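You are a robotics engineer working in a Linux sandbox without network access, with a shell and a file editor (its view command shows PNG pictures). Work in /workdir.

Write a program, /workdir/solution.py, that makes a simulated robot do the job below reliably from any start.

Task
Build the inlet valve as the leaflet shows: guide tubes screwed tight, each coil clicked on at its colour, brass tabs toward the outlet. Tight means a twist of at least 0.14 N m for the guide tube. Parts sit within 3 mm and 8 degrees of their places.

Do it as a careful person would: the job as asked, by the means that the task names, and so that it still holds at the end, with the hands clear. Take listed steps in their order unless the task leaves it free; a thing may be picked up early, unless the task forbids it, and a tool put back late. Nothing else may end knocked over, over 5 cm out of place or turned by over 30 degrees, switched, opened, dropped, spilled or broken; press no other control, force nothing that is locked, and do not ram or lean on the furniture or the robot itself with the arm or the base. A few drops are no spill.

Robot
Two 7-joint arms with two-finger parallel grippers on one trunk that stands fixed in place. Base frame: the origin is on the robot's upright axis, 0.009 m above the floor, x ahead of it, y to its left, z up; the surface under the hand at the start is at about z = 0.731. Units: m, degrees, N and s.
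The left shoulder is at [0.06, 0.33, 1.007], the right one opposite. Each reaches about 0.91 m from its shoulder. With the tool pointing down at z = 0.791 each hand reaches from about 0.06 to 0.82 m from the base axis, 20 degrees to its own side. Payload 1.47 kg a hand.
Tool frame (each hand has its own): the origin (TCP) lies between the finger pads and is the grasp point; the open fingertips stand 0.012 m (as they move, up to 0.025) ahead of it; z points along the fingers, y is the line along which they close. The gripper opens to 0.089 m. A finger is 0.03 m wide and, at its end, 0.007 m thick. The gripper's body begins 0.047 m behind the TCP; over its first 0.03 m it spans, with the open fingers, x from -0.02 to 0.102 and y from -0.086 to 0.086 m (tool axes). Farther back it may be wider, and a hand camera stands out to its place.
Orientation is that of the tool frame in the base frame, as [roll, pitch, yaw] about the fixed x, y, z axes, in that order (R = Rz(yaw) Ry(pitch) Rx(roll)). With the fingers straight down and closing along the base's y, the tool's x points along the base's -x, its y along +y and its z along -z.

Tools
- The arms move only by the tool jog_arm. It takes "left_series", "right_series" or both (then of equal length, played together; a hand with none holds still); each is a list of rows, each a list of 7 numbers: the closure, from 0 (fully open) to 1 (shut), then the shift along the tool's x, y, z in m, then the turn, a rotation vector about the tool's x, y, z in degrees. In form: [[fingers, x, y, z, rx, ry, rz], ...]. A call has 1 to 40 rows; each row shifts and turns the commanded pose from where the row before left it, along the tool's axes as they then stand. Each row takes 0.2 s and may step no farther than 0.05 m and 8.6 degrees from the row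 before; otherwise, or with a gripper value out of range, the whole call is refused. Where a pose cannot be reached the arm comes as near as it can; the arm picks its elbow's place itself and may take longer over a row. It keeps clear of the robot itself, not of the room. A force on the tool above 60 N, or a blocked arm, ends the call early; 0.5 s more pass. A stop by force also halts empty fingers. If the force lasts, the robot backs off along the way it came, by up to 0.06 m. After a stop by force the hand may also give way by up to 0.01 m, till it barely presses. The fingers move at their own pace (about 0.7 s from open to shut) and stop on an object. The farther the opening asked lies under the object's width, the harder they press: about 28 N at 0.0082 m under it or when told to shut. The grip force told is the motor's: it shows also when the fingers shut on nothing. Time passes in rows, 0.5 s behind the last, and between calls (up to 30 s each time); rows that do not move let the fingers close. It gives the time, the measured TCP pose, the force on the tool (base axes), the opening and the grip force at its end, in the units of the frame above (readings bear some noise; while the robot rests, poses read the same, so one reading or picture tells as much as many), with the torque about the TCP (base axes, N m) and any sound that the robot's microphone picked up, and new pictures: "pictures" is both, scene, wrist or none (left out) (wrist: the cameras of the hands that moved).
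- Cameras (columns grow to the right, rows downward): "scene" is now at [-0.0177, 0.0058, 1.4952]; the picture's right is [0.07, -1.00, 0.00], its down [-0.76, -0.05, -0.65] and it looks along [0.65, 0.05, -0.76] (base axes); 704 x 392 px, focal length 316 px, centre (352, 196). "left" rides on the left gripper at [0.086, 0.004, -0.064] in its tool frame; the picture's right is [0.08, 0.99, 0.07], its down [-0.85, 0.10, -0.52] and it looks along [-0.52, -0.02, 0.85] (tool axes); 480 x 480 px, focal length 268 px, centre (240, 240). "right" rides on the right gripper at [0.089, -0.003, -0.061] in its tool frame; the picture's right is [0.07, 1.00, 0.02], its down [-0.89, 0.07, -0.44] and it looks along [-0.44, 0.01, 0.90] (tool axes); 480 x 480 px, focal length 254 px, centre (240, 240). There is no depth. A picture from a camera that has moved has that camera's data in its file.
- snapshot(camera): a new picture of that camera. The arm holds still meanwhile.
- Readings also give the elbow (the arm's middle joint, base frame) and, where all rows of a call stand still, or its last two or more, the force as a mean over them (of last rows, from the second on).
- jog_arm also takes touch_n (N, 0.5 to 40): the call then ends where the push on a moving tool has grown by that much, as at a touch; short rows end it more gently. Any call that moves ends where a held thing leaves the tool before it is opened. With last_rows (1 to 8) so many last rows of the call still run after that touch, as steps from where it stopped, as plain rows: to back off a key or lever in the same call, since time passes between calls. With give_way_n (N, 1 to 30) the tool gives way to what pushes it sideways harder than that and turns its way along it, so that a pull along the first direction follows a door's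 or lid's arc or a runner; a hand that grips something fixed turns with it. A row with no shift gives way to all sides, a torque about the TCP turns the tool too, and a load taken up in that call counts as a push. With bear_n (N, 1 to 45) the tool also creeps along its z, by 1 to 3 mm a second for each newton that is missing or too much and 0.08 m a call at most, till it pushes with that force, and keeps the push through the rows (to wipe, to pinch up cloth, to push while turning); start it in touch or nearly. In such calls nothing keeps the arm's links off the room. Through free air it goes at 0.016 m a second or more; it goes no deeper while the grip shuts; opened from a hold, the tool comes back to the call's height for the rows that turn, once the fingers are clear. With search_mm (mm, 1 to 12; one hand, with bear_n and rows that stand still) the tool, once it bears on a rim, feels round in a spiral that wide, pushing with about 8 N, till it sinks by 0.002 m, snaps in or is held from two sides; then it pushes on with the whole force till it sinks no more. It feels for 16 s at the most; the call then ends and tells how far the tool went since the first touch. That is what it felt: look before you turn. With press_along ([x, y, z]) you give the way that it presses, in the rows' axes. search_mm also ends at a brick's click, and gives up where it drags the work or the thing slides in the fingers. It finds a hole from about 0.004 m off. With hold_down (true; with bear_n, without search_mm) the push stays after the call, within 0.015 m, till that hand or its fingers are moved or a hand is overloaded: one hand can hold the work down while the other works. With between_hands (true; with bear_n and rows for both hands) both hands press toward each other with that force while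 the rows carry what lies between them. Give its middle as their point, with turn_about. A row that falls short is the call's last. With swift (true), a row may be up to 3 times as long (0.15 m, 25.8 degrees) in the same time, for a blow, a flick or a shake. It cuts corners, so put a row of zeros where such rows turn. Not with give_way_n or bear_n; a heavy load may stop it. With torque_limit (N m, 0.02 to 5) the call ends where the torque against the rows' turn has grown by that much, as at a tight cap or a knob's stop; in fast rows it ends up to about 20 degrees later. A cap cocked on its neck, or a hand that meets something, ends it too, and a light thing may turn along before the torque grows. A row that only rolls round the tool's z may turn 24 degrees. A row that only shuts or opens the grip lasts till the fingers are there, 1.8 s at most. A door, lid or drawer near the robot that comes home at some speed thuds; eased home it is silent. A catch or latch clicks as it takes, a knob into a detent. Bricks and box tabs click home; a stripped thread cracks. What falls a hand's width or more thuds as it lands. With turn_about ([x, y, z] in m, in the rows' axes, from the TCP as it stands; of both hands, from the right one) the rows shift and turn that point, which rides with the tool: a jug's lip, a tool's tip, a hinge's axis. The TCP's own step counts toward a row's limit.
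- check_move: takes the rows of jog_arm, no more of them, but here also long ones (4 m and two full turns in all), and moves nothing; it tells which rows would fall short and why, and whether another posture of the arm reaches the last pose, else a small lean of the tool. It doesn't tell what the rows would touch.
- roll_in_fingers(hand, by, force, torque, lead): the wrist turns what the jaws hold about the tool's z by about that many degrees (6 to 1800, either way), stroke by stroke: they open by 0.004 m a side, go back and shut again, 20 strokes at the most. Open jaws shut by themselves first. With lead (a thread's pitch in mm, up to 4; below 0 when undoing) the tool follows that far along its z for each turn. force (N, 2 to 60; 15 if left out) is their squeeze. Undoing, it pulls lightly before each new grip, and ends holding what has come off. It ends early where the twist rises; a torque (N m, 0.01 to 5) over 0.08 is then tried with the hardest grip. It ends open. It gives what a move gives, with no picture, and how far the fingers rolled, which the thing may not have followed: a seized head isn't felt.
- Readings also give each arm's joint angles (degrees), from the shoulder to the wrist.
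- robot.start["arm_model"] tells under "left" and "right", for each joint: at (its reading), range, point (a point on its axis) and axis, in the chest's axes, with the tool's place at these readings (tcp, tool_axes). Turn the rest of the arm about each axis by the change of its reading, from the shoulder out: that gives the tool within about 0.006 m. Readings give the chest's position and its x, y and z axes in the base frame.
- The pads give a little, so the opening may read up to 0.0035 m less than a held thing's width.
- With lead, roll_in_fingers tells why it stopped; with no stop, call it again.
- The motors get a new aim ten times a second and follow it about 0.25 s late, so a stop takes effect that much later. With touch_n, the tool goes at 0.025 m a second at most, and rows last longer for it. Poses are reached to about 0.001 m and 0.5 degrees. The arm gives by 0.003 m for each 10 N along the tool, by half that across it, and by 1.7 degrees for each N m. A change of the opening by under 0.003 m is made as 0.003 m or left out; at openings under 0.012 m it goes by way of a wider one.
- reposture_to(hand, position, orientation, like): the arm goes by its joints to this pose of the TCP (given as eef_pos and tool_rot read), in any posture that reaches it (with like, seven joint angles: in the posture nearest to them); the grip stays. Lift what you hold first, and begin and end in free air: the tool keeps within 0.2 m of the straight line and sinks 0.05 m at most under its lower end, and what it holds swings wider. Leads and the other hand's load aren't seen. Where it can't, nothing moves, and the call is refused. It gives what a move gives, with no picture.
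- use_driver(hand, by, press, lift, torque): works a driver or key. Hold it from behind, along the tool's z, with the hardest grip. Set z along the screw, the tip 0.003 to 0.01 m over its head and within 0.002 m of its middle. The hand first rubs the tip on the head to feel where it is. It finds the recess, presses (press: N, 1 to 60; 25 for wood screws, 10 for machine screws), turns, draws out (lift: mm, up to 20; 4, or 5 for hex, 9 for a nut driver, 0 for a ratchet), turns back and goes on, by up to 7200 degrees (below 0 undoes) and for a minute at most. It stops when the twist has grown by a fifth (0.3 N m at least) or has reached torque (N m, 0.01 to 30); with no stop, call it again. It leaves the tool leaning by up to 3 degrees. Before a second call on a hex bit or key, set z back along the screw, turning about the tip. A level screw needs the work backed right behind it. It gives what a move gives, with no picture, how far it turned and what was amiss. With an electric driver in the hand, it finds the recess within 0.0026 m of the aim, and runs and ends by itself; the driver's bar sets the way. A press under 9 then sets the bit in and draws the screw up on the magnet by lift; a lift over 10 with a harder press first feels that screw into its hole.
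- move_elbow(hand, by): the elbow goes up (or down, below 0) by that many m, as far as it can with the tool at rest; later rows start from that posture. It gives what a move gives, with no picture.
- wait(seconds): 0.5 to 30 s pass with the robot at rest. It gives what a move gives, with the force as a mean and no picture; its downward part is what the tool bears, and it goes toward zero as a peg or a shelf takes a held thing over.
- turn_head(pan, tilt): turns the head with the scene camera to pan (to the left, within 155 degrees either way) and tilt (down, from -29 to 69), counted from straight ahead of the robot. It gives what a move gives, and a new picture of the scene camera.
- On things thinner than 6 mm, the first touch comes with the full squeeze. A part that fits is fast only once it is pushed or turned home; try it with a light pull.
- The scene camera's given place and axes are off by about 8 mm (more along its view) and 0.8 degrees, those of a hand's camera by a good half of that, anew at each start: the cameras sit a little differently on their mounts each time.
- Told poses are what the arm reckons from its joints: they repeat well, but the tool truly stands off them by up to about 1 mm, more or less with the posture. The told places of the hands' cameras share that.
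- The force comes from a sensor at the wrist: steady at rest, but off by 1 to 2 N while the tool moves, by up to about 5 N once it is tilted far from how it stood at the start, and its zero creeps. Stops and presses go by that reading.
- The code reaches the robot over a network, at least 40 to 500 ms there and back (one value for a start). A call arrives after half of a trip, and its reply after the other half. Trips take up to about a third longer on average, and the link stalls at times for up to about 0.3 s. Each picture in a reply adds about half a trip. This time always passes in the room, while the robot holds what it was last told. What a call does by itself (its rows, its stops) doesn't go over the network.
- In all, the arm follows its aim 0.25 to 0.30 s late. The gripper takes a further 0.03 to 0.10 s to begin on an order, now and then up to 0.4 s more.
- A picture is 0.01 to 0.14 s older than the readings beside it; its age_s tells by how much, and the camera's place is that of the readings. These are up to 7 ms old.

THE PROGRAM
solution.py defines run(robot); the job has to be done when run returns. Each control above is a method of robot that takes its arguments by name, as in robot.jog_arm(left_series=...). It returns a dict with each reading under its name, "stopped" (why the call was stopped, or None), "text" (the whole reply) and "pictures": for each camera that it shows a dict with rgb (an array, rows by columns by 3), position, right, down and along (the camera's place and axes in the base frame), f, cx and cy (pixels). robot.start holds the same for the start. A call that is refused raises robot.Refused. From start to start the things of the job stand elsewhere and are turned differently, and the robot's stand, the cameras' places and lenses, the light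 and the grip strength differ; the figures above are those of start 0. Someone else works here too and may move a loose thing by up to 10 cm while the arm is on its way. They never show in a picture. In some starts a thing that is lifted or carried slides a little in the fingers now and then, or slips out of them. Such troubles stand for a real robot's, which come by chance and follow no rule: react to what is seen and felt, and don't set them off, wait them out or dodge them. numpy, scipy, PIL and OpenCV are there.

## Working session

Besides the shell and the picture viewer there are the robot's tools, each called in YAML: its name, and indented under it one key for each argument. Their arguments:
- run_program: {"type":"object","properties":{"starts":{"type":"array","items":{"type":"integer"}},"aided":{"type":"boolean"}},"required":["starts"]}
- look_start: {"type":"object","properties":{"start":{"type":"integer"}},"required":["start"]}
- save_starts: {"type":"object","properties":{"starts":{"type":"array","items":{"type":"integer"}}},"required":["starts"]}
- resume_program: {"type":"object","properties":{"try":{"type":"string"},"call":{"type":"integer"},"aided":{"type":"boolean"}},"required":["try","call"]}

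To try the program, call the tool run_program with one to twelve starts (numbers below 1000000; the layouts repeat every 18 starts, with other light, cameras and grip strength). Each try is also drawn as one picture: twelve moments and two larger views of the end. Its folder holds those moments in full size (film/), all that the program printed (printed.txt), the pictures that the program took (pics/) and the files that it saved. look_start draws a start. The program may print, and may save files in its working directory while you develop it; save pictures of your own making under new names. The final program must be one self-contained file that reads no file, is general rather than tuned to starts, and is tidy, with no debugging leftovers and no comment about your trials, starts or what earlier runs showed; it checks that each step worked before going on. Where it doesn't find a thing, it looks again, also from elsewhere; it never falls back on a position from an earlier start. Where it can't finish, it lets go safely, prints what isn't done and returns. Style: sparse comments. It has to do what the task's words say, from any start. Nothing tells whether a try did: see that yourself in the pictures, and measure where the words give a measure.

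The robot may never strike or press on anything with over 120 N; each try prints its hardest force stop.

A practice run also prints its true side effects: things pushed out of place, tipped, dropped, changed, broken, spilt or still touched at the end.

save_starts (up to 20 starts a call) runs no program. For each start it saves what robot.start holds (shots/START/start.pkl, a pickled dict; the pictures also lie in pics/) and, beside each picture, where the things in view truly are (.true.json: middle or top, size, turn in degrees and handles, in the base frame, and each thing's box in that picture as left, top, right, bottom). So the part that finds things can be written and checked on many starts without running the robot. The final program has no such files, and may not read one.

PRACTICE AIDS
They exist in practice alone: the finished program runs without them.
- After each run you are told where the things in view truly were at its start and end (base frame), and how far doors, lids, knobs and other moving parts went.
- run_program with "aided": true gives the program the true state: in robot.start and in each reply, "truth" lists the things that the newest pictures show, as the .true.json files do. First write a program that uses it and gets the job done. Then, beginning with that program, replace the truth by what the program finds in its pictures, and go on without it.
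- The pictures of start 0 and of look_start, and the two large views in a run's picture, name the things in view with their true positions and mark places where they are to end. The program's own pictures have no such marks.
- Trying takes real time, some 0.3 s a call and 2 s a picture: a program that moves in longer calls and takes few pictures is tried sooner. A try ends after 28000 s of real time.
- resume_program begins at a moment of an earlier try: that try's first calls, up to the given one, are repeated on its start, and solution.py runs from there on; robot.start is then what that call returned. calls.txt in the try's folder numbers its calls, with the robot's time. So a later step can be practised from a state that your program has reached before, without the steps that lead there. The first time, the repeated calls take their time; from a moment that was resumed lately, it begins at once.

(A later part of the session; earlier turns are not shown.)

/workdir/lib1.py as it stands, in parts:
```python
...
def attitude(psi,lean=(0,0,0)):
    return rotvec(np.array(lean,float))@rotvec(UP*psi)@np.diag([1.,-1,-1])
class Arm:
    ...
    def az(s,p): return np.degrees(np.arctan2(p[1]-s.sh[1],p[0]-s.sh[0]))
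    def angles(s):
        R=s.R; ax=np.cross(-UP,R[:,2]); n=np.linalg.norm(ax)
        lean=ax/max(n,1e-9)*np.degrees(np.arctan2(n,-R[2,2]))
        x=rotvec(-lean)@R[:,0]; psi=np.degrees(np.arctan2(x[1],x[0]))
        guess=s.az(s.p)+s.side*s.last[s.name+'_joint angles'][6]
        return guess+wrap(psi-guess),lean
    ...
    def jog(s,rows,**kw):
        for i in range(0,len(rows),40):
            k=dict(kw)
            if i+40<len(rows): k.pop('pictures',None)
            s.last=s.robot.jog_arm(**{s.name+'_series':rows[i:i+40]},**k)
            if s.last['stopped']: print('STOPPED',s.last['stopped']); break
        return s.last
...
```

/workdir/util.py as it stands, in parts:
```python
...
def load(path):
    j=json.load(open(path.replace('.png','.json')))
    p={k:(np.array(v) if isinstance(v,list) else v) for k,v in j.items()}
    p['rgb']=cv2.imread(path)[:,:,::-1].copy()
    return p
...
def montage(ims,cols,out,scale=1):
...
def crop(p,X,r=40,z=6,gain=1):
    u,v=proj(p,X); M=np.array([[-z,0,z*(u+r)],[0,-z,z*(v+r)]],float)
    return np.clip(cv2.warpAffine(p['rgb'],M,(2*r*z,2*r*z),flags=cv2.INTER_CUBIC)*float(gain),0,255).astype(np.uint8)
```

```bash
cd /workdir; cat runs/005_start4/printed.txt | sed 's/F \[.*\] w/w/; s/joints allow.*z of//' | cut -c1-215 | head -52; echo;  cat runs/005_start5/printed.txt | sed 's/F \[.*\] w/w/; s/joints allow.*z of//' | cut -c1-215 | grep -B3 -A2 STOPPED
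```

```text
left [0.33 0.48 0.98] err [ 0.2 -0.5 -0.5] [0.2 0.  0. ] [-34.5, -32.9, 4.9, 144.6, 2.6, 68.1, 127.7] w 0.0888 t 1.4 ["left : [360.0, -120.0]"]
STOPPED stopped in row 6 (right hand): the arm was blocked; the commanded pose is now the measured one
right [ 0.33 -0.48  0.98] err [ 66.1 134.8  31.4] [-0.1 -0.2 50. ] [62.3, -47.1, -47.9, 133.5, -33.3, 83.4, -121.4] w 0.0888 t 3.9 ["right : [360.0, -100.0]", 'the right forearm leant on something, up to 31 N', 'sto
left [ 0.6742 -0.0217  0.9178] err [1.3 0.5 0.7] [-0.1 -0.   0.1] [15.6, 52.0, 28.8, 53.6, -23.7, 73.0, 140.0] w 0.0888 t 9.5 ['right_joint angles: [62.3, -47.1, -47.9, 133.5, -33.3, 83.4, -121.3]', 'right_elbow: [0
left [ 0.6797 -0.0247  0.8581] err [-0.7 -0.2  0.2] [-0.1 -0.   0.1] [14.5, 55.8, 29.4, 57.6, -26.5, 66.1, 141.8] w 0.0888 t 11.3 ['right_joint angles: [62.3, -47.1, -47.9, 133.5, -33.3, 83.4, -121.3]', 'right_elbow
left [ 0.6729 -0.0221  0.8474] err [0.5 0.8 0.6] [ 0.3  0.  -0.2] [10.7, 59.7, 39.4, 55.7, -35.9, 70.9, 74.7] w 0.062 t 14.3 ['right_joint angles: [62.3, -47.1, -47.9, 133.5, -33.3, 83.4, -121.3]', 'right_elbow: [0.
left [0.6459 0.003  0.8353] err [-0.6 -1.2 -0. ] [-0.2  0.   0.1] [-10.6, 45.6, 46.6, 98.5, -58.1, 31.9, 36.8] w 0.0888 t 17.6 ['right_joint angles: [62.3, -47.1, -47.9, 133.5, -33.3, 83.4, -121.3]', 'right_elbow: [
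left [ 0.6814 -0.0069  0.8474] err [ 0.3  0.6 -0.1] [ 0.2  0.1 -0.2] [4.5, 64.5, 52.9, 54.9, -48.5, 74.9, -42.8] w 0.036 t 20.9 ['right_joint angles: [62.3, -47.1, -47.9, 133.5, -33.3, 83.4, -121.4]', 'right_elbow: 
left [ 0.6881 -0.0118  0.8482] err [-0.8 -0.5 -0.1] [-0.1  0.   0. ] [2.3, 67.2, 59.6, 55.2, -55.6, 75.0, -110.5] w 0.0888 t 24.0 ['right_joint angles: [62.3, -47.1, -47.9, 133.5, -33.3, 83.4, -121.4]', 'right_elbow
left [0.707 0.307 0.904] err [-0.1  0.8 -0.2] [-0.1 -0.4 -0.1] [-34.0, 55.7, 63.9, 70.5, -48.8, 80.7, -107.1] w 0.0888 t 27.1 ['right_joint angles: [62.3, -47.1, -47.9, 133.5, -33.3, 83.3, -121.4]', 'right_elbow: [0
left [0.707 0.307 0.884] err [ 0.  -0.4  0.3] [-0.1  0.4 -0.2] [-28.5, 50.6, 50.2, 72.0, -37.9, 74.3, -26.3] w 0.0888 t 30.6 ['right_joint angles: [62.3, -47.1, -47.9, 133.5, -33.3, 83.3, -121.4]', 'right_elbow: [0.
left [0.707 0.307 0.884] err [ 0.1 -0.4  0.3] [-0.1  0.   0.1] [-21.6, 45.0, 36.5, 73.5, -26.5, 69.8, 58.8] w 0.0888 t 34.0 ['right_joint angles: [62.3, -47.1, -47.9, 133.5, -33.3, 83.3, -121.4]', 'right_elbow: [0.0
left [0.707 0.307 0.884] err [ 0.1 -0.2  0.5] [ 0.1 -0.   0.1] [-13.0, 41.5, 22.5, 74.1, -16.2, 67.4, 138.7] w 0.0888 t 37.5 ['right_joint angles: [62.3, -47.1, -47.9, 133.5, -33.3, 83.3, -121.4]', 'right_elbow: [0.
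left [0.7741 0.3429 0.8228] err [-0.2 -0.4 -0.2] [ 0.1 -0.1 -0.3] [-10.3, 58.5, 18.4, 54.8, -17.4, 64.9, 136.8] w 0.0888 t 39.4 ['right_joint angles: [62.3, -47.1, -47.9, 133.5, -33.3, 83.3, -121.4]', 'right_elbow: 
left [0.7741 0.3429 0.8228] err [0.7 0.1 0.1] [-0.3  0.2  0.2] [-15.7, 61.5, 30.6, 53.0, -28.7, 67.8, 61.2] w 0.0888 t 42.7 ['right_joint angles: [62.3, -47.1, -47.9, 133.5, -33.3, 83.3, -121.4]', 'right_elbow: [0.0
left [0.717 0.252 0.823] err [-0.4 -0.4 -1.2] [ 0.2  0.1 -0. ] [-15.2, 52.2, 35.0, 71.7, -30.2, 65.2, 65.0] w 0.0888 t 44.5 ['right_joint angles: [62.3, -47.1, -47.9, 133.5, -33.3, 83.3, -121.4]', 'right_elbow: [0.0
left [0.717 0.252 0.823] err [ 0.  -0.2  0.1] [ 0.2 -0.1  0.1] [-6.4, 48.4, 20.3, 72.5, -17.4, 62.1, 139.0] w 0.0888 t 47.8 ['right_joint angles: [62.3, -47.1, -47.9, 133.5, -33.3, 83.3, -121.4]', 'right_elbow: [0.0
left [0.694 0.312 0.823] err [-0.3  0.5  0.3] [-0.3 -0.2  0. ] [-13.8, 42.2, 20.7, 83.4, -16.0, 57.1, 139.0] w 0.0888 t 49.5 ['right_joint angles: [62.2, -47.1, -47.9, 133.5, -33.3, 83.3, -121.4]', 'right_elbow: [0.
left [0.694 0.312 0.823] err [ 0.2 -0.1 -0.2] [ 0.  -0.1  0. ] [-22.7, 45.9, 34.0, 82.3, -27.6, 60.1, 65.3] w 0.0888 t 52.8 ['right_joint angles: [62.2, -47.1, -47.9, 133.5, -33.3, 83.3, -121.4]', 'right_elbow: [0.0
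left [0.45 0.3  0.9 ] err [ 0.3 -0.4  1. ] [ 0.2  0.3 -0.1] [-36.5, -12.7, 40.1, 138.7, 10.1, 51.8, 82.0] w 0.062 t 55.7 ['right_joint angles: [62.2, -47.1, -47.9, 133.5, -33.3, 83.3, -121.4]', 'right_elbow: [0.006,
left [0.45 0.3  0.9 ] err [ 0.   0.1 -0.1] [-0.2 -0.3 -0.1] [-36.3, -13.0, 39.6, 139.4, 11.0, 51.0, 81.1] w 0.036 t 57.3 ['right_joint angles: [62.2, -47.1, -47.9, 133.5, -33.3, 83.3, -121.4]', 'right_elbow: [0.006,
left [0.45 0.3  0.9 ] err [ 0.2  0.  -0.1] [ 0.2  0.3 -0.1] [-36.5, -12.6, 40.1, 138.9, 10.0, 51.6, 82.0] w 0.0081 t 59.0 ['right_joint angles: [62.2, -47.1, -47.9, 133.5, -33.3, 83.3, -121.4]', 'right_elbow: [0.006
left [0.45 0.3  0.9 ] err [ 0.   0.2 -0.2] [ 0.2 -0.2  0.4] [-39.6, -13.7, 43.1, 139.3, 11.7, 51.1, 81.2] w 0.0 t 60.7 ['right_joint angles: [62.2, -47.1, -47.9, 133.5, -33.3, 83.3, -121.4]', 'right_elbow: [0.006, -
left [0.45 0.3  0.9 ] err [ 0.2 -0.2  0.2] [-0.1  0.1 -0.3] [-39.6, -13.3, 42.8, 138.9, 11.7, 51.7, 80.4] w 0.0888 t 62.1 ["left : [260.0, -130.0]", 'stops so far: 1']
left [0.4505 0.3    0.9   ] err [-0.3 -0.2  0.2] [-0.1  0.1  0.2] [-39.6, -13.3, 42.9, 138.9, 11.7, 51.7, 80.9] w 0.0888 t 62.9 ["left : [260.0, -130.0]", 'stops so far: 1']
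left [0.451 0.3   0.9  ] err [0.2 0.9 0.2] [-0.1  0.2  0.2] [-39.8, -13.1, 42.9, 138.7, 11.5, 51.6, 80.9] w 0.0888 t 63.8 ["left : [260.0, -130.0]", 'stops so far: 1']
left [0.451  0.3005 0.9   ] err [ 0.2 -0.6  0.2] [-0.1 -0.4 -0.3] [-39.4, -13.5, 42.7, 139.2, 11.9, 51.1, 80.3] w 0.0888 t 64.6 ["left : [260.0, -130.0]", 'stops so far: 1']
left [0.45 0.3  0.9 ] err [-0.7 -0.3 -0.7] [0.4 0.2 0.2] [-39.6, -13.5, 43.2, 139.2, 11.3, 51.5, 81.4] w 0.0888 t 65.4 ["left : [260.0, -130.0]", 'stops so far: 1']
left [0.45 0.3  0.9 ] err [ 0.2 -0.1  0.1] [-0.2  0.1 -0.3] [-39.5, -13.3, 42.8, 138.9, 11.7, 51.7, 80.4] w 0.0888 t 66.2 ["left : [260.0, -130.0]", 'stops so far: 1']
left [0.45  0.3   0.895] err [-0.7  0.1  0.2] [-0.1 -0.3  0.2] [-39.4, -13.3, 42.9, 139.9, 11.9, 50.2, 80.8] w 0.0888 t 67.4 ["left : [260.0, -130.0]", 'stops so far: 1']
left [0.45 0.3  0.89] err [ 0.6  0.1 -0.2] [-0.1  0.1  0.2] [-39.8, -11.9, 43.4, 139.8, 10.8, 49.6, 81.6] w 0.0888 t 68.7 ["left : [260.0, -130.0]", 'stops so far: 1']
left [0.45 0.3  0.88] err [-0.2  0.3 -0.2] [-0.1  0.1 -0.3] [-39.9, -10.7, 43.7, 140.7, 10.1, 47.6, 81.8] w 0.0888 t 70.3 ["left : [260.0, -130.0]", 'stops so far: 1']
left [0.45 0.3  0.9 ] err [0.  0.5 0.5] [ 0.4 -0.   0.2] [-39.2, -13.5, 42.7, 139.1, 11.1, 51.4, 81.5] w 0.0888 t 73.1 ["left : [260.0, -130.0]", 'stops so far: 1']
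left [0.33 0.48 0.98] err [-0.2  0.5 -1.5] [-0.3 -0.1 -0.1] [-51.0, -34.4, 18.3, 144.3, 11.3, 69.2, 79.2] w 0.0888 t 75.1 ["left : [340.0, -160.0]", 'stops so far: 1']
right [ 0.6861 -0.029   0.9181] err [ 0.1 -1.6 -0.2] [-0.   0.1  0.1] [175.6, -72.6, -93.3, 52.7, -75.6, 94.3, -107.7] w 0.0888 t 79.1 ['right_joint angles: [175.6, -72.6, -93.3, 52.7, -75.6, 94.3, -107.7]', 'right_
right [ 0.6899 -0.0271  0.8582] err [ 0.6  1.2 -0.1] [-0.   0.1  0.1] [174.5, -77.2, -95.8, 56.1, -77.7, 88.8, -106.2] w 0.0888 t 80.7 ['right_joint angles: [174.5, -77.2, -95.8, 56.1, -77.7, 88.8, -106.2]', 'right_
right [ 0.6864 -0.03    0.848 ] err [ 0.3 -0.4  3.4] [ 0.4 -1.5 23.4] [175.7, -80.8, -89.9, 53.5, -83.2, 94.1, -60.3] w 0.062 t 82.8 ['right hand out of reach, approached as far as the arm can: row 7 (row 7: joint 1
right [ 0.6448 -0.0409  0.8353] err [ 0.4 -0.3 -0.1] [0.  0.  0.2] [146.7, -84.5, -90.0, 101.5, -101.9, 70.5, 44.8] w 0.0888 t 86.7 ['right_joint angles: [146.7, -84.5, -90.0, 101.5, -101.9, 70.5, 44.8]', 'right_elb
right [ 0.6787 -0.0145  0.848 ] err [-2.3 -2.1 -0.9] [ 0.6 -1.5  3.6] [175.7, -81.4, -89.4, 55.8, -83.9, 93.9, 81.9] w 0.036 t 89.6 ['right hand out of reach, approached as far as the arm can: row 11 (row 11: joint 
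right [ 0.6865 -0.0117  0.8482] err [-8.6 -5.8 -0.7] [-1.9 -0.9 62.7] [175.4, -81.2, -89.8, 56.2, -83.6, 93.3, 92.7] w 0.0884 t 90.7 ['right hand out of reach, approached as far as the arm can: row 2 (row 2: joint 1
right [ 0.6918 -0.3044  0.904 ] err [-0.7 -0.3 -0.1] [ 0.2  0.1 -0.2] [139.3, -76.7, -83.9, 73.5, -78.6, 99.5, 162.4] w 0.0884 t 94.1 ['right_joint angles: [139.3, -76.7, -83.9, 73.5, -78.6, 99.5, 162.4]', 'right_el
right [ 0.6918 -0.3044  0.884 ] err [0.3 0.3 0.4] [-0.2 -0.2  0.1] [139.0, -80.2, -82.5, 75.2, -82.6, 99.6, 78.0] w 0.0884 t 97.6 ['right_joint angles: [139.0, -80.2, -82.5, 75.2, -82.6, 99.6, 78.0]', 'right_elbow: 
right [ 0.6918 -0.3044  0.884 ] err [0.3 0.  0.4] [0.1 0.  0.1] [139.3, -81.8, -80.5, 74.8, -84.3, 101.2, -12.1] w 0.0884 t 101.1 ['right_joint angles: [139.3, -81.8, -80.5, 74.8, -84.3, 101.2, -12.1]', 'right_elbow
right [ 0.6918 -0.3044  0.884 ] err [0.3 0.1 0.1] [-0.2 -0.1 -0.2] [139.6, -83.0, -79.1, 74.8, -86.2, 102.4, -96.6] w 0.0884 t 104.6 ['right_joint angles: [139.6, -83.0, -79.1, 74.8, -86.2, 102.4, -96.6]', 'right_el
right [ 0.654 -0.316  0.823] err [-0.1  0.7  0. ] [0.1 0.1 0.1] [129.4, -88.1, -82.6, 90.3, -88.0, 97.4, -91.6] w 0.0884 t 106.2 ['right_joint angles: [129.4, -88.1, -82.6, 90.3, -88.0, 97.4, -91.6]', 'right_elbow: 
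right [ 0.654 -0.316  0.823] err [ 0.7 -1.1  0.1] [ 0.1 -0.1  0.1] [129.3, -88.1, -82.6, 90.2, -88.1, 97.3, -11.7] w 0.0884 t 109.5 ['right_joint angles: [129.3, -88.1, -82.6, 90.2, -88.1, 97.3, -11.7]', 'right_elbo
right [ 0.728 -0.349  0.823] err [-0.9 -0.2 -0.3] [ 0.1  0.  -0.2] [141.6, -86.2, -84.9, 65.3, -88.6, 96.1, -21.1] w 0.0884 t 111.2 ['right_joint angles: [141.6, -86.2, -84.9, 65.3, -88.6, 96.1, -21.1]', 'right_elbo
right [ 0.728 -0.349  0.823] err [ 0.8  0.3 -0.4] [-0.2 -0.1 -0.1] [142.1, -86.8, -84.1, 64.8, -89.8, 96.7, -101.2] w 0.0884 t 114.5 ['right_joint angles: [142.1, -86.8, -84.1, 64.8, -89.8, 96.7, -101.2]', 'right_el
right [ 0.749 -0.256  0.823] err [-0.6  0.1  0. ] [ 0.1  0.1 -0. ] [156.9, -85.7, -85.7, 52.7, -89.0, 96.1, -106.3] w 0.0884 t 116.4 ['right_joint angles: [156.9, -85.7, -85.7, 52.7, -89.0, 96.1, -106.3]', 'right_el
right [ 0.749 -0.256  0.823] err [0.3 0.1 0.1] [ 0.1 -0.1  0.1] [157.0, -85.9, -85.3, 52.7, -89.5, 96.2, -26.4] w 0.0884 t 119.6 ['right_joint angles: [157.0, -85.9, -85.3, 52.7, -89.5, 96.2, -26.4]', 'right_elbow: 
STOPPED stopped in row 9 (right hand): the arm was blocked (upper arm on something outside); the commanded pose is now the measured one
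right [ 0.45 -0.3   0.9 ] err [ 48.6  20.1 -12.1] [-0.4 -0.2 -5.7] [112.8, -88.0, -71.3, 123.2, -78.2, 104.6, -30.9] w 0.0624 t 122.7 ["right : [210.0, -140.0]", 'the right upper arm leant on something, up to 34 N',

left [0.33 0.48 0.98] err [ 0.1  0.2 -0.5] [ 0.4 -0.1 -0.2] [-35.2, -33.0, 5.4, 144.7, 2.9, 68.0, 127.1] w 0.0888 t 1.3 ["left : [360.0, -120.0]"]
STOPPED stopped in row 6 (right hand): the arm was blocked (forearm on something outside); the commanded pose is now the measured one
right [ 0.33 -0.48  0.98] err [ 71.6 119.6   8.2] [-0.2 -0.1 46.9] [61.2, -46.7, -51.3, 135.7, -35.4, 79.9, -120.2] w 0.0888 t 3.9 ["right : [330.0, -90.0]", 'the right forearm leant on something, up to 48 N', 'hard
left [0.6381 0.0152 0.918 ] err [ 1.1 -0.1  1.3] [-0.   0.2  0.2] [10.2, 45.2, 31.1, 64.6, -22.1, 75.8, 141.4] w 0.0888 t 9.7 ['right_joint angles: [61.2, -46.7, -51.3, 135.7, -35.4, 79.9, -120.2]', 'right_elbow: [0
```

View /workdir/runs/005_start4/film.png

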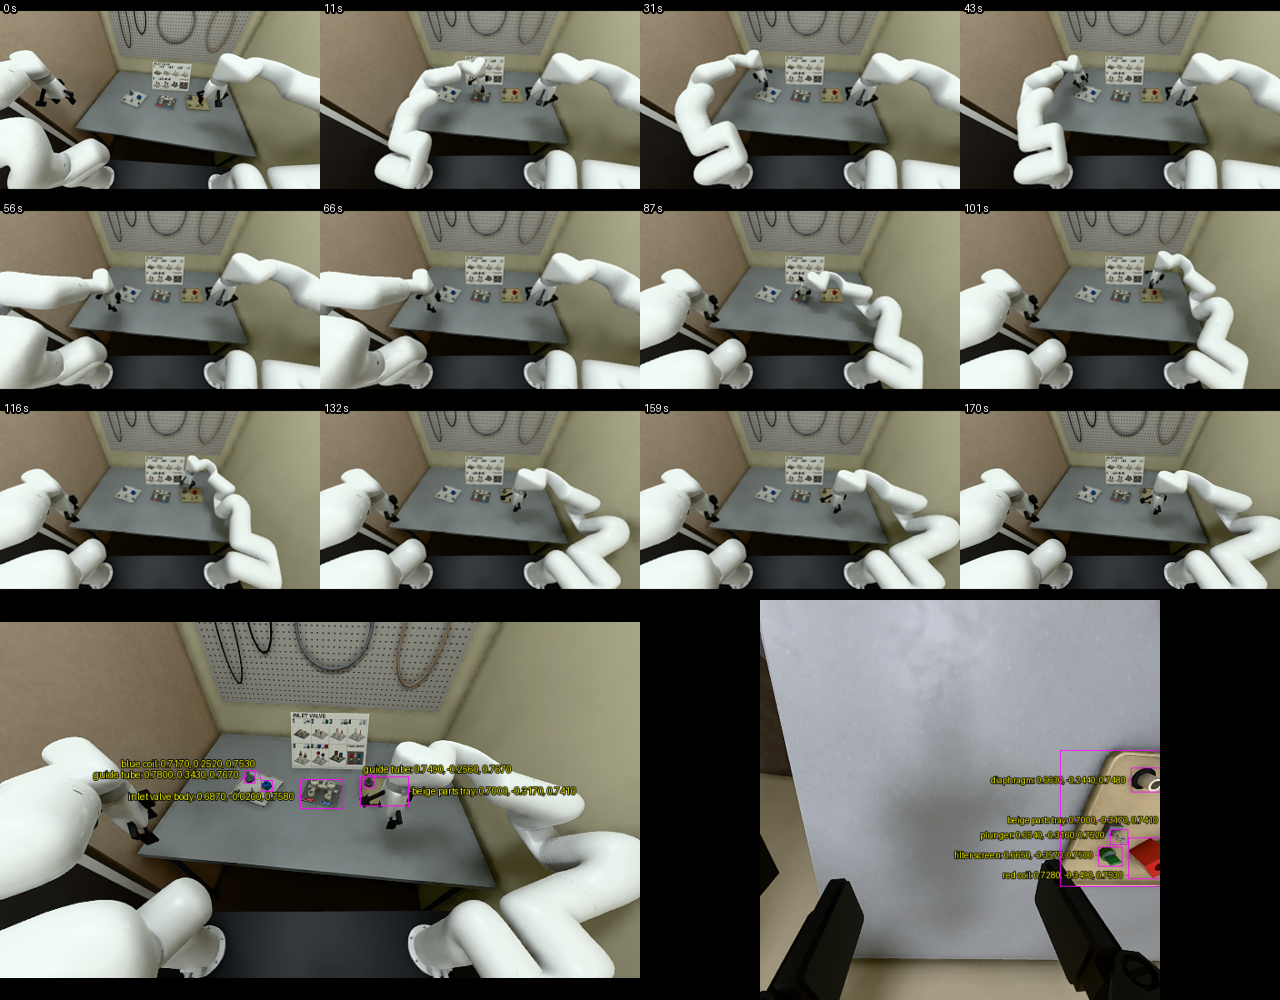

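```bash
cd /workdir; cat lib1.py > solution.py; cat >> solution.py <<'E'
def extra(r):
    return {k:v for k,v in r.items() if not k.startswith(('left_','right_','chest','head','text','pictures','truth','t','stopped')) and 'allow' not in k}
def run(robot):
    for name in ('right','left'):
        a=Arm(robot,name)
        p=np.array([0.56,0.28*a.side,0.95]); psi=a.az(p)+np.sign(a.angles()[0])*90
        R=attitude(psi)
        r=a.last=robot.reposture_to(hand=name,position=p.tolist(),orientation=Rot.from_matrix(R).as_euler('xyz',degrees=True).tolist(),like=[-a.side*a.az(p),5,0,112,0,63,a.side*(psi-a.az(p))])
        print('rep',np.round((a.p-p)*1e3,1),r[name+'_joint angles'],r[name+'_elbow'],r['t'],extra(r))
        st=dict(p=p,R=R,psi=psi)
        def mv(d,n=1,still=0,dpsi=0,tag=''):
            rows=[]; d=np.array(d)/1000
            for i in range(n):
                rows.append([0,*(st['R'].T@d/n).tolist(),0,0,-dpsi/n]); st['psi']+=dpsi/n; st['R']=attitude(st['psi'])
            st['p']=st['p']+d
            r=a.jog(rows+[[0]*7]*still)
            print(tag,np.round(d*1000,1),n,still,dpsi,'err',np.round((a.p-st['p'])*1000,1),np.round(Rot.from_matrix(a.R@st['R'].T).as_rotvec(degrees=True),1),r[name+'_joint angles'],r[name+'_elbow'][1],extra(r))
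        mv([80,-a.side*220,-100],8)
        if name=='right':
            for k in range(3): mv([0,0,0],1,2)
            for d in ([.3,0,0],[.3,0,0],[.3,0,0],[-.3,0,0],[-.3,0,0],[0,.5,0],[0,.5,0],[0,-.5,0],[0,-.5,0],[0,0,1],[0,0,-1]): mv(d)
            for n in (1,2,5,10,20):
                mv([0,0,20],2); mv([0,0,-10],n); mv([0,0,-10],n)
            mv([0,0,20],2)
            for k in range(8): mv([0,0,-2],2)
        for k in range(2):
            mv([0,0,0],22,0,-180*np.sign(psi)); mv([0,a.side*300,0],8); mv([0,0,0],22,0,180*np.sign(psi)); mv([0,-a.side*300,0],8)
        mv([-180,a.side*240,60],8); mv([180,-a.side*240,-60],8); mv([-180,a.side*240,60],8); 
        mv([-100,0,0],8); mv([280,-a.side*240,-60],8); mv([-180,a.side*240,60],8); 
E
```

```text
(no output)
```

run_program:
  starts: [5]
  aided: true

```text
start 5: the program ran to its end; ended at 167 s after 70 calls; force stops 0; side effects: none; picture: runs/006_start5/film.png
truly, at the start (base frame, m): inlet valve body middle [0.636, 0.025, 0.758], turned -107.0 degrees; diaphragm middle [0.603, 0.295, 0.748], turned 166.0 degrees; plunger middle [0.581, 0.272, 0.752], turned -164.0 degrees; filter screen middle [0.578, 0.21, 0.75], turned -25.0 degrees; diaphragm middle [0.587, -0.186, 0.748], turned -33.0 degrees; plunger middle [0.58, -0.234, 0.752], turned -50.0 degrees; filter screen middle [0.604, -0.299, 0.75], turned 91.0 degrees; guide tube middle [0.677, 0.283, 0.767], turned 118.0 degrees; red coil middle [0.675, 0.195, 0.753], turned 62.0 degrees; guide tube middle [0.663, -0.173, 0.767], turned -121.0 degrees; blue coil middle [0.658, -0.299, 0.753], turned 29.0 degrees; beige parts tray middle [0.63, -0.25, 0.741], turned -86.0 degrees
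truly, at the end (base frame, m): inlet valve body middle [0.636, 0.025, 0.758], turned -107.0 degrees; diaphragm middle [0.603, 0.295, 0.748], turned 166.0 degrees; plunger middle [0.581, 0.272, 0.752], turned -164.0 degrees; filter screen middle [0.578, 0.21, 0.75], turned -25.0 degrees; diaphragm middle [0.587, -0.186, 0.748], turned -33.0 degrees; plunger middle [0.58, -0.234, 0.752], turned -50.0 degrees; filter screen middle [0.604, -0.299, 0.75], turned 91.0 degrees; guide tube middle [0.677, 0.283, 0.767], turned 118.0 degrees; red coil middle [0.675, 0.195, 0.753], turned 62.0 degrees; guide tube middle [0.663, -0.173, 0.767], turned -121.0 degrees; blue coil middle [0.658, -0.299, 0.753], turned 29.0 degrees; beige parts tray middle [0.63, -0.25, 0.741], turned -86.0 degrees; white parts tray middle [0.64, 0.255, 0.741], turned -87.0 degrees
err [0.6 0.3 0.6] [ 0. -0. -0.] [8.6, -9.1, -4.2, 135.9, -0.8, 53.2, -90.8] -0.333 {}
 [180. 240. -60.] 8 0 0 err [ 0.6 -0.1  1.7] [ 0. -0. -0.] [23.2, 39.5, 2.4, 79.4, -1.8, 61.1, -69.8] -0.239 {}
 [-180. -240.   60.] 8 0 0 err [ 0.8  1.  -0.1] [-0.   0.1 -0. ] [8.5, -9.0, -3.9, 135.9, -0.8, 53.1, -90.7] -0.333 {}
 [-100.    0.    0.] 8 0 0 err [0.7 0.4 0.4] [ 0.  -0.   0.1] [8.7, -30.1, -2.8, 153.8, -1.7, 56.2, -88.5] -0.348 {}
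 [280. 240. -60.] 8 0 0 err [1.1 1.  0.9] [-0.1  0.2 -0. ] [20.7, 40.1, 6.0, 78.6, -4.4, 61.7, -68.2] -0.244 {}
 [-180. -240.   60.] 8 0 0 err [0.2 0.7 0. ] [ 0.1 -0.1 -0. ] [4.3, -9.2, 0.0, 136.1, 0.1, 53.0, -91.4] -0.3299 {}
rep [-0.3  1.1 -0.3] [6.3, 7.2, -0.6, 111.2, -0.1, 61.8, 90.1] [0.148, 0.321, 1.2912] 113.4 {}
 [  80. -220. -100.] 8 0 0 err [-0.2  0.8 -0.1] [0.2 0.1 0.2] [21.9, 39.9, 4.1, 79.7, -3.2, 60.7, 111.1] 0.2409 {}
 [0. 0. 0.] 22 0 -180.0 err [0.  0.6 0.1] [ 0.1 -0.   0.2] [0.0, 45.6, 36.3, 78.8, -28.0, 64.7, -55.5] 0.2989 {}
 [  0. 300.   0.] 8 0 0 err [-0.1 -0.6  0.6] [-0.  -0.1  0. ] [-33.4, 33.5, 36.7, 98.0, -23.4, 56.2, -83.7] 0.4121 {}
 [0. 0. 0.] 22 0 180.0 err [0.3 0.1 0.4] [-0.1  0.1 -0.1] [-6.8, 28.3, 4.4, 98.6, -2.4, 53.3, 82.8] 0.3482 {}
 [   0. -300.    0.] 8 0 0 err [-0.2 -0.7 -0.6] [-0.1  0.1 -0.1] [18.0, 40.3, 9.6, 79.7, -7.0, 60.7, 113.1] 0.2508 {}
 [0. 0. 0.] 22 0 -180.0 err [ 0.  -0.1  0.2] [ 0.1 -0.  -0.2] [-2.4, 47.2, 40.6, 78.3, -31.6, 66.0, -54.0] 0.3059 {}
 [  0. 300.   0.] 8 0 0 err [-0.2 -1.4  0.5] [ 0.   0.  -0.1] [-38.2, 35.9, 43.1, 97.7, -28.2, 57.8, -80.9] 0.4271 {}
 [0. 0. 0.] 22 0 180.0 err [-0.3 -0.1 -0.5] [-0.2 -0.1  0.1] [-11.1, 28.4, 9.4, 98.9, -5.3, 53.1, 84.8] 0.357 {}
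 [   0. -300.    0.] 8 0 0 err [0.1 0.4 0.8] [-0.2 -0.1 -0.1] [15.0, 40.3, 13.8, 80.0, -10.0, 60.7, 114.7] 0.2589 {}
 [-180.  240.   60.] 8 0 0 err [ 0.  -0.6  0.3] [-0.2 -0.1 -0.1] [-3.6, -9.1, 7.7, 136.6, 1.8, 52.3, 87.1] 0.3229 {}
 [ 180. -240.  -60.] 8 0 0 err [-0.3 -0.3  0.1] [-0.1  0.   0. ] [13.9, 40.7, 15.4, 79.8, -11.3, 61.0, 115.6] 0.2611 {}
 [-180.  240.   60.] 8 0 0 err [-0.8 -0.3  0. ] [-0.1  0.   0.1] [-5.4, -9.2, 9.5, 136.7, 2.0, 52.4, 87.0] 0.3221 {}
 [-100.    0.    0.] 8 0 0 err [-0.9  0.7 -0.6] [-0.1  0.   0. ] [-3.5, -30.4, 8.8, 154.6, 5.5, 55.6, 85.3] 0.316 {}
 [ 280. -240.  -60.] 8 0 0 err [0.5 0.6 1.5] [-0.1  0.   0. ] [12.6, 40.9, 17.1, 79.5, -12.6, 61.4, 116.2] 0.2651 {}
 [-180.  240.   60.] 8 0 0 err [ 0.1 -1.  -0.7] [-0.1  0.1  0. ] [-9.7, -9.0, 13.7, 136.5, 2.8, 52.4, 86.5] 0.318 {}
```

```bash
cd /workdir; cat $(ls -td runs/* | head -1)/printed.txt | head -55
```

```text
rep [ 0.3 -0.5 -0.3] [5.3, 7.2, 0.3, 111.1, 0.1, 61.9, -89.9] [0.1491, -0.321, 1.291] 2.6 {}
 [  80.  220. -100.] 8 0 0 err [-0.7  0.4 -1.2] [-0.1  0.1 -0.1] [20.5, 40.0, 6.2, 79.9, -4.6, 60.5, -68.0] -0.245 {}
 [0. 0. 0.] 1 2 0 err [-0.1  0.1 -0.2] [-0.   0.  -0.1] [20.5, 39.9, 6.2, 79.8, -4.6, 60.5, -68.1] -0.245 {}
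 [0. 0. 0.] 1 2 0 err [-0.1  0.1 -0.3] [-0.   0.  -0.1] [20.5, 39.9, 6.2, 79.8, -4.6, 60.5, -68.1] -0.245 {}
 [0. 0. 0.] 1 2 0 err [-0.1  0.1 -0.3] [-0.   0.  -0.1] [20.5, 39.9, 6.2, 79.8, -4.6, 60.5, -68.1] -0.245 {}
 [0.3 0.  0. ] 1 0 0 err [-0.4  0.1 -0.3] [-0.   0.  -0.1] [20.5, 39.9, 6.2, 79.8, -4.6, 60.5, -68.1] -0.245 {}
 [0.3 0.  0. ] 1 0 0 err [0.5 0.1 0. ] [-0.   0.  -0.1] [20.5, 40.1, 6.2, 79.5, -4.6, 60.6, -68.1] -0.245 {}
 [0.3 0.  0. ] 1 0 0 err [ 0.1  0.2 -0.3] [-0.   0.  -0.1] [20.5, 40.1, 6.2, 79.5, -4.6, 60.6, -68.1] -0.245 {}
 [-0.3  0.   0. ] 1 0 0 err [ 0.4  0.2 -0.3] [-0.   0.  -0.1] [20.5, 40.1, 6.2, 79.5, -4.6, 60.6, -68.1] -0.245 {}
 [-0.3  0.   0. ] 1 0 0 err [ 0.7  0.2 -0.3] [-0.   0.  -0.1] [20.5, 40.1, 6.2, 79.5, -4.6, 60.6, -68.1] -0.245 {}
 [0.  0.5 0. ] 1 0 0 err [-0.3  0.7 -0.3] [-0.   0.  -0.1] [20.6, 40.0, 6.2, 79.7, -4.6, 60.5, -68.0] -0.244 {}
 [0.  0.5 0. ] 1 0 0 err [-0.2  0.1 -0.2] [-0.   0.  -0.1] [20.6, 40.0, 6.2, 79.7, -4.6, 60.5, -68.0] -0.244 {}
 [ 0.  -0.5  0. ] 1 0 0 err [-0.2  0.6 -0.3] [-0.   0.  -0.1] [20.6, 40.0, 6.2, 79.7, -4.6, 60.5, -68.0] -0.244 {}
 [ 0.  -0.5  0. ] 1 0 0 err [-0.2  0.  -0.4] [-0.   0.  -0.1] [20.5, 39.9, 6.2, 79.8, -4.6, 60.5, -68.1] -0.245 {}
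 [0. 0. 1.] 1 0 0 err [-0.1  0.2 -0.2] [-0.   0.  -0.1] [20.5, 39.9, 6.2, 79.8, -4.6, 60.6, -68.1] -0.245 {}
 [ 0.  0. -1.] 1 0 0 err [-0.4  0.1 -0.2] [-0.   0.  -0.1] [20.5, 39.9, 6.2, 79.8, -4.6, 60.5, -68.1] -0.245 {}
 [ 0.  0. 20.] 2 0 0 err [-0.3  0.2 -0.5] [-0.   0.  -0.1] [20.4, 38.7, 6.4, 78.5, -4.5, 63.0, -68.1] -0.246 {}
 [  0.   0. -10.] 1 0 0 err [0.1 0.5 0.2] [-0.   0.  -0.1] [20.4, 39.4, 6.4, 79.0, -4.6, 61.9, -68.0] -0.2461 {}
 [  0.   0. -10.] 1 0 0 err [0.3 0.3 0.7] [-0.   0.  -0.1] [20.4, 40.0, 6.4, 79.6, -4.8, 60.7, -68.0] -0.2449 {}
 [ 0.  0. 20.] 2 0 0 err [-0.1  0.5 -0.1] [-0.   0.  -0.1] [20.3, 38.8, 6.6, 78.4, -4.6, 63.1, -68.1] -0.2471 {}
 [  0.   0. -10.] 2 0 0 err [ 0.   0.3 -0.3] [-0.1 -0.  -0.1] [20.3, 39.5, 6.6, 78.9, -4.8, 61.9, -68.0] -0.2461 {}
 [  0.   0. -10.] 2 0 0 err [0.3 0.6 0.4] [-0.   0.  -0.1] [20.3, 40.1, 6.6, 79.5, -4.9, 60.7, -67.9] -0.2451 {}
 [ 0.  0. 20.] 2 0 0 err [-0.2  0.5 -0.3] [-0.   0.  -0.1] [20.2, 38.8, 6.8, 78.4, -4.8, 63.1, -68.0] -0.2468 {}
 [  0.   0. -10.] 5 0 0 err [-0.5 -0.1 -0.4] [-0.   0.  -0.1] [20.1, 39.4, 6.7, 79.2, -4.9, 61.8, -67.9] -0.2462 {}
 [  0.   0. -10.] 5 0 0 err [0.2 0.2 0.2] [-0.   0.  -0.1] [20.1, 40.1, 6.7, 79.6, -5.0, 60.7, -67.9] -0.2461 {}
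 [ 0.  0. 20.] 2 0 0 err [ 0.3 -0.1  0. ] [-0.   0.  -0.1] [20.0, 38.8, 6.9, 78.3, -4.9, 63.1, -68.0] -0.247 {}
 [  0.   0. -10.] 10 0 0 err [ 0.1  0.3 -0.3] [-0.   0.  -0.1] [20.0, 39.5, 6.9, 79.0, -5.0, 61.9, -67.9] -0.246 {}
 [  0.   0. -10.] 10 0 0 err [ 0.1  0.4 -0.2] [-0.   0.  -0.1] [20.0, 40.1, 6.9, 79.7, -5.1, 60.6, -67.8] -0.246 {}
 [ 0.  0. 20.] 2 0 0 err [0.1 0.1 0.3] [-0.   0.  -0.1] [19.9, 38.8, 7.1, 78.4, -5.0, 63.2, -67.9] -0.2481 {}
 [  0.   0. -10.] 20 0 0 err [-0.3 -0.2 -0.4] [-0.   0.  -0.1] [19.9, 39.4, 7.1, 79.2, -5.1, 61.8, -67.8] -0.2469 {}
 [  0.   0. -10.] 20 0 0 err [-0.1  0.  -0.5] [-0.   0.  -0.1] [19.9, 40.0, 7.0, 79.8, -5.2, 60.5, -67.7] -0.2458 {}
 [ 0.  0. 20.] 2 0 0 err [-0.2 -0.3  0.2] [-0.   0.  -0.1] [19.8, 38.7, 7.3, 78.5, -5.1, 63.1, -67.8] -0.2481 {}
 [ 0.  0. -2.] 2 0 0 err [-0.1  0.4 -0.4] [-0.   0.  -0.1] [19.8, 39.0, 7.2, 78.5, -5.1, 62.9, -67.8] -0.248 {}
 [ 0.  0. -2.] 2 0 0 err [ 0.1  0.5 -0.4] [-0.   0.  -0.1] [19.8, 39.1, 7.2, 78.6, -5.2, 62.7, -67.8] -0.247 {}
 [ 0.  0. -2.] 2 0 0 err [ 0.2  0.3 -0.6] [-0.   0.  -0.1] [19.8, 39.3, 7.2, 78.6, -5.2, 62.4, -67.8] -0.247 {}
 [ 0.  0. -2.] 2 0 0 err [ 0.3  0.3 -0.4] [-0.   0.  -0.1] [19.8, 39.4, 7.2, 78.8, -5.2, 62.2, -67.8] -0.2469 {}
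 [ 0.  0. -2.] 2 0 0 err [0.  0.3 0.7] [-0.   0.  -0.1] [19.8, 39.4, 7.2, 79.0, -5.2, 61.9, -67.7] -0.2469 {}
 [ 0.  0. -2.] 2 0 0 err [0.  0.5 0. ] [-0.   0.  -0.1] [19.8, 39.6, 7.2, 79.1, -5.3, 61.6, -67.7] -0.2469 {}
 [ 0.  0. -2.] 2 0 0 err [ 0.2  0.5 -0.1] [-0.   0.  -0.1] [19.8, 39.7, 7.2, 79.2, -5.3, 61.4, -67.7] -0.2471 {}
 [ 0.  0. -2.] 2 0 0 err [0.4 0.6 0.2] [-0.   0.  -0.1] [19.8, 39.9, 7.2, 79.3, -5.3, 61.2, -67.7] -0.247 {}
 [0. 0. 0.] 22 0 -180.0 err [0.6 0.2 0.3] [ 0.  -0.1 -0. ] [43.2, 42.5, -25.9, 78.9, 19.3, 62.9, 98.8] -0.188 {}
 [   0. -300.    0.] 8 0 0 err [1.4 1.6 0.1] [ 0.  -0.1  0.2] [24.1, 32.1, -32.3, 97.6, 20.0, 56.0, 68.6] -0.2769 {}
 [0. 0. 0.] 22 0 180.0 err [ 0.8  0.6 -0.2] [-0.1 -0.  -0.2] [-2.1, 28.0, -1.0, 98.3, 0.4, 53.7, -98.7] -0.3369 {}
 [  0. 300.   0.] 8 0 0 err [ 1.  -0.7 -0.2] [-0.1 -0.  -0.2] [20.8, 39.9, 5.7, 79.2, -4.2, 61.2, -68.3] -0.244 {}
 [0. 0. 0.] 22 0 -180.0 err [ 0.1 -1.   0.5] [-0.   0.1 -0. ] [44.8, 43.0, -28.5, 78.8, 21.4, 63.5, 97.5] -0.1828 {}
 [   0. -300.    0.] 8 0 0 err [0.7 0.7 0. ] [ 0.  -0.   0.2] [25.9, 32.8, -34.7, 97.5, 21.8, 56.6, 67.4] -0.2719 {}
 [0. 0. 0.] 22 0 180.0 err [ 1.   0.8 -0.3] [ 0.  -0.   0.1] [-0.6, 28.1, -2.7, 98.2, 1.5, 53.7, -99.7] -0.3343 {}
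 [  0. 300.   0.] 8 0 0 err [ 0.4 -0.1  0.1] [ 0. -0. -0.] [23.3, 39.7, 2.2, 79.3, -1.6, 61.0, -69.9] -0.238 {}
 [-180. -240.   60.] 8 0 0 err [0.6 0.3 0.6] [ 0. -0. -0.] [8.6, -9.1, -4.2, 135.9, -0.8, 53.2, -90.8] -0.333 {}
 [180. 240. -60.] 8 0 0 err [ 0.6 -0.1  1.7] [ 0. -0. -0.] [23.2, 39.5, 2.4, 79.4, -1.8, 61.1, -69.8] -0.239 {}
 [-180. -240.   60.] 8 0 0 err [ 0.8  1.  -0.1] [-0.   0.1 -0. ] [8.5, -9.0, -3.9, 135.9, -0.8, 53.1, -90.7] -0.333 {}
 [-100.    0.    0.] 8 0 0 err [0.7 0.4 0.4] [ 0.  -0.   0.1] [8.7, -30.1, -2.8, 153.8, -1.7, 56.2, -88.5] -0.348 {}
 [280. 240. -60.] 8 0 0 err [1.1 1.  0.9] [-0.1  0.2 -0. ] [20.7, 40.1, 6.0, 78.6, -4.4, 61.7, -68.2] -0.244 {}
 [-180. -240.   60.] 8 0 0 err [0.2 0.7 0. ] [ 0.1 -0.1 -0. ] [4.3, -9.2, 0.0, 136.1, 0.1, 53.0, -91.4] -0.3299 {}
rep [-0.3  1.1 -0.3] [6.3, 7.2, -0.6, 111.2, -0.1, 61.8, 90.1] [0.148, 0.321, 1.2912] 113.4 {}
```

```bash
cd /workdir; ls runs/005_start5; python3 -c "
from util import *
L=pickle.load(open('runs/005_start5/log.pkl','rb'))
ims=[]
for e in L['log']:
    if e['tag']=='finger' and e['hand']=='left':
        im=e['reply']['pictures'][e['hand']]['rgb'][::-1,::-1][:220]
        ims.append((255*(im/255.)**0.55).astype(np.uint8))
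montage(ims,2,'pics/a.png',1.8)
ims=[]
for r in ('005_start5','005_start4'):
  L=pickle.load(open(f'runs/{r}/log.pkl','rb'))
  for h,sg in (('left',1),('right',-1)):
    X=[t for t in L['truth'] if t['name']=='plunger' and t['centre'][1]*sg>0][0]['centre']
    for e in L['log']:
        if e['hand']==h and e['tag'] in('tray','plunger'): ims.append(crop(e['reply']['pictures'][h],X,35,4))
montage(ims,6,'pics/b.png')
"
```

```text
calls.txt
film
film.png
log.pkl
pics
printed.txt
solution.py
```

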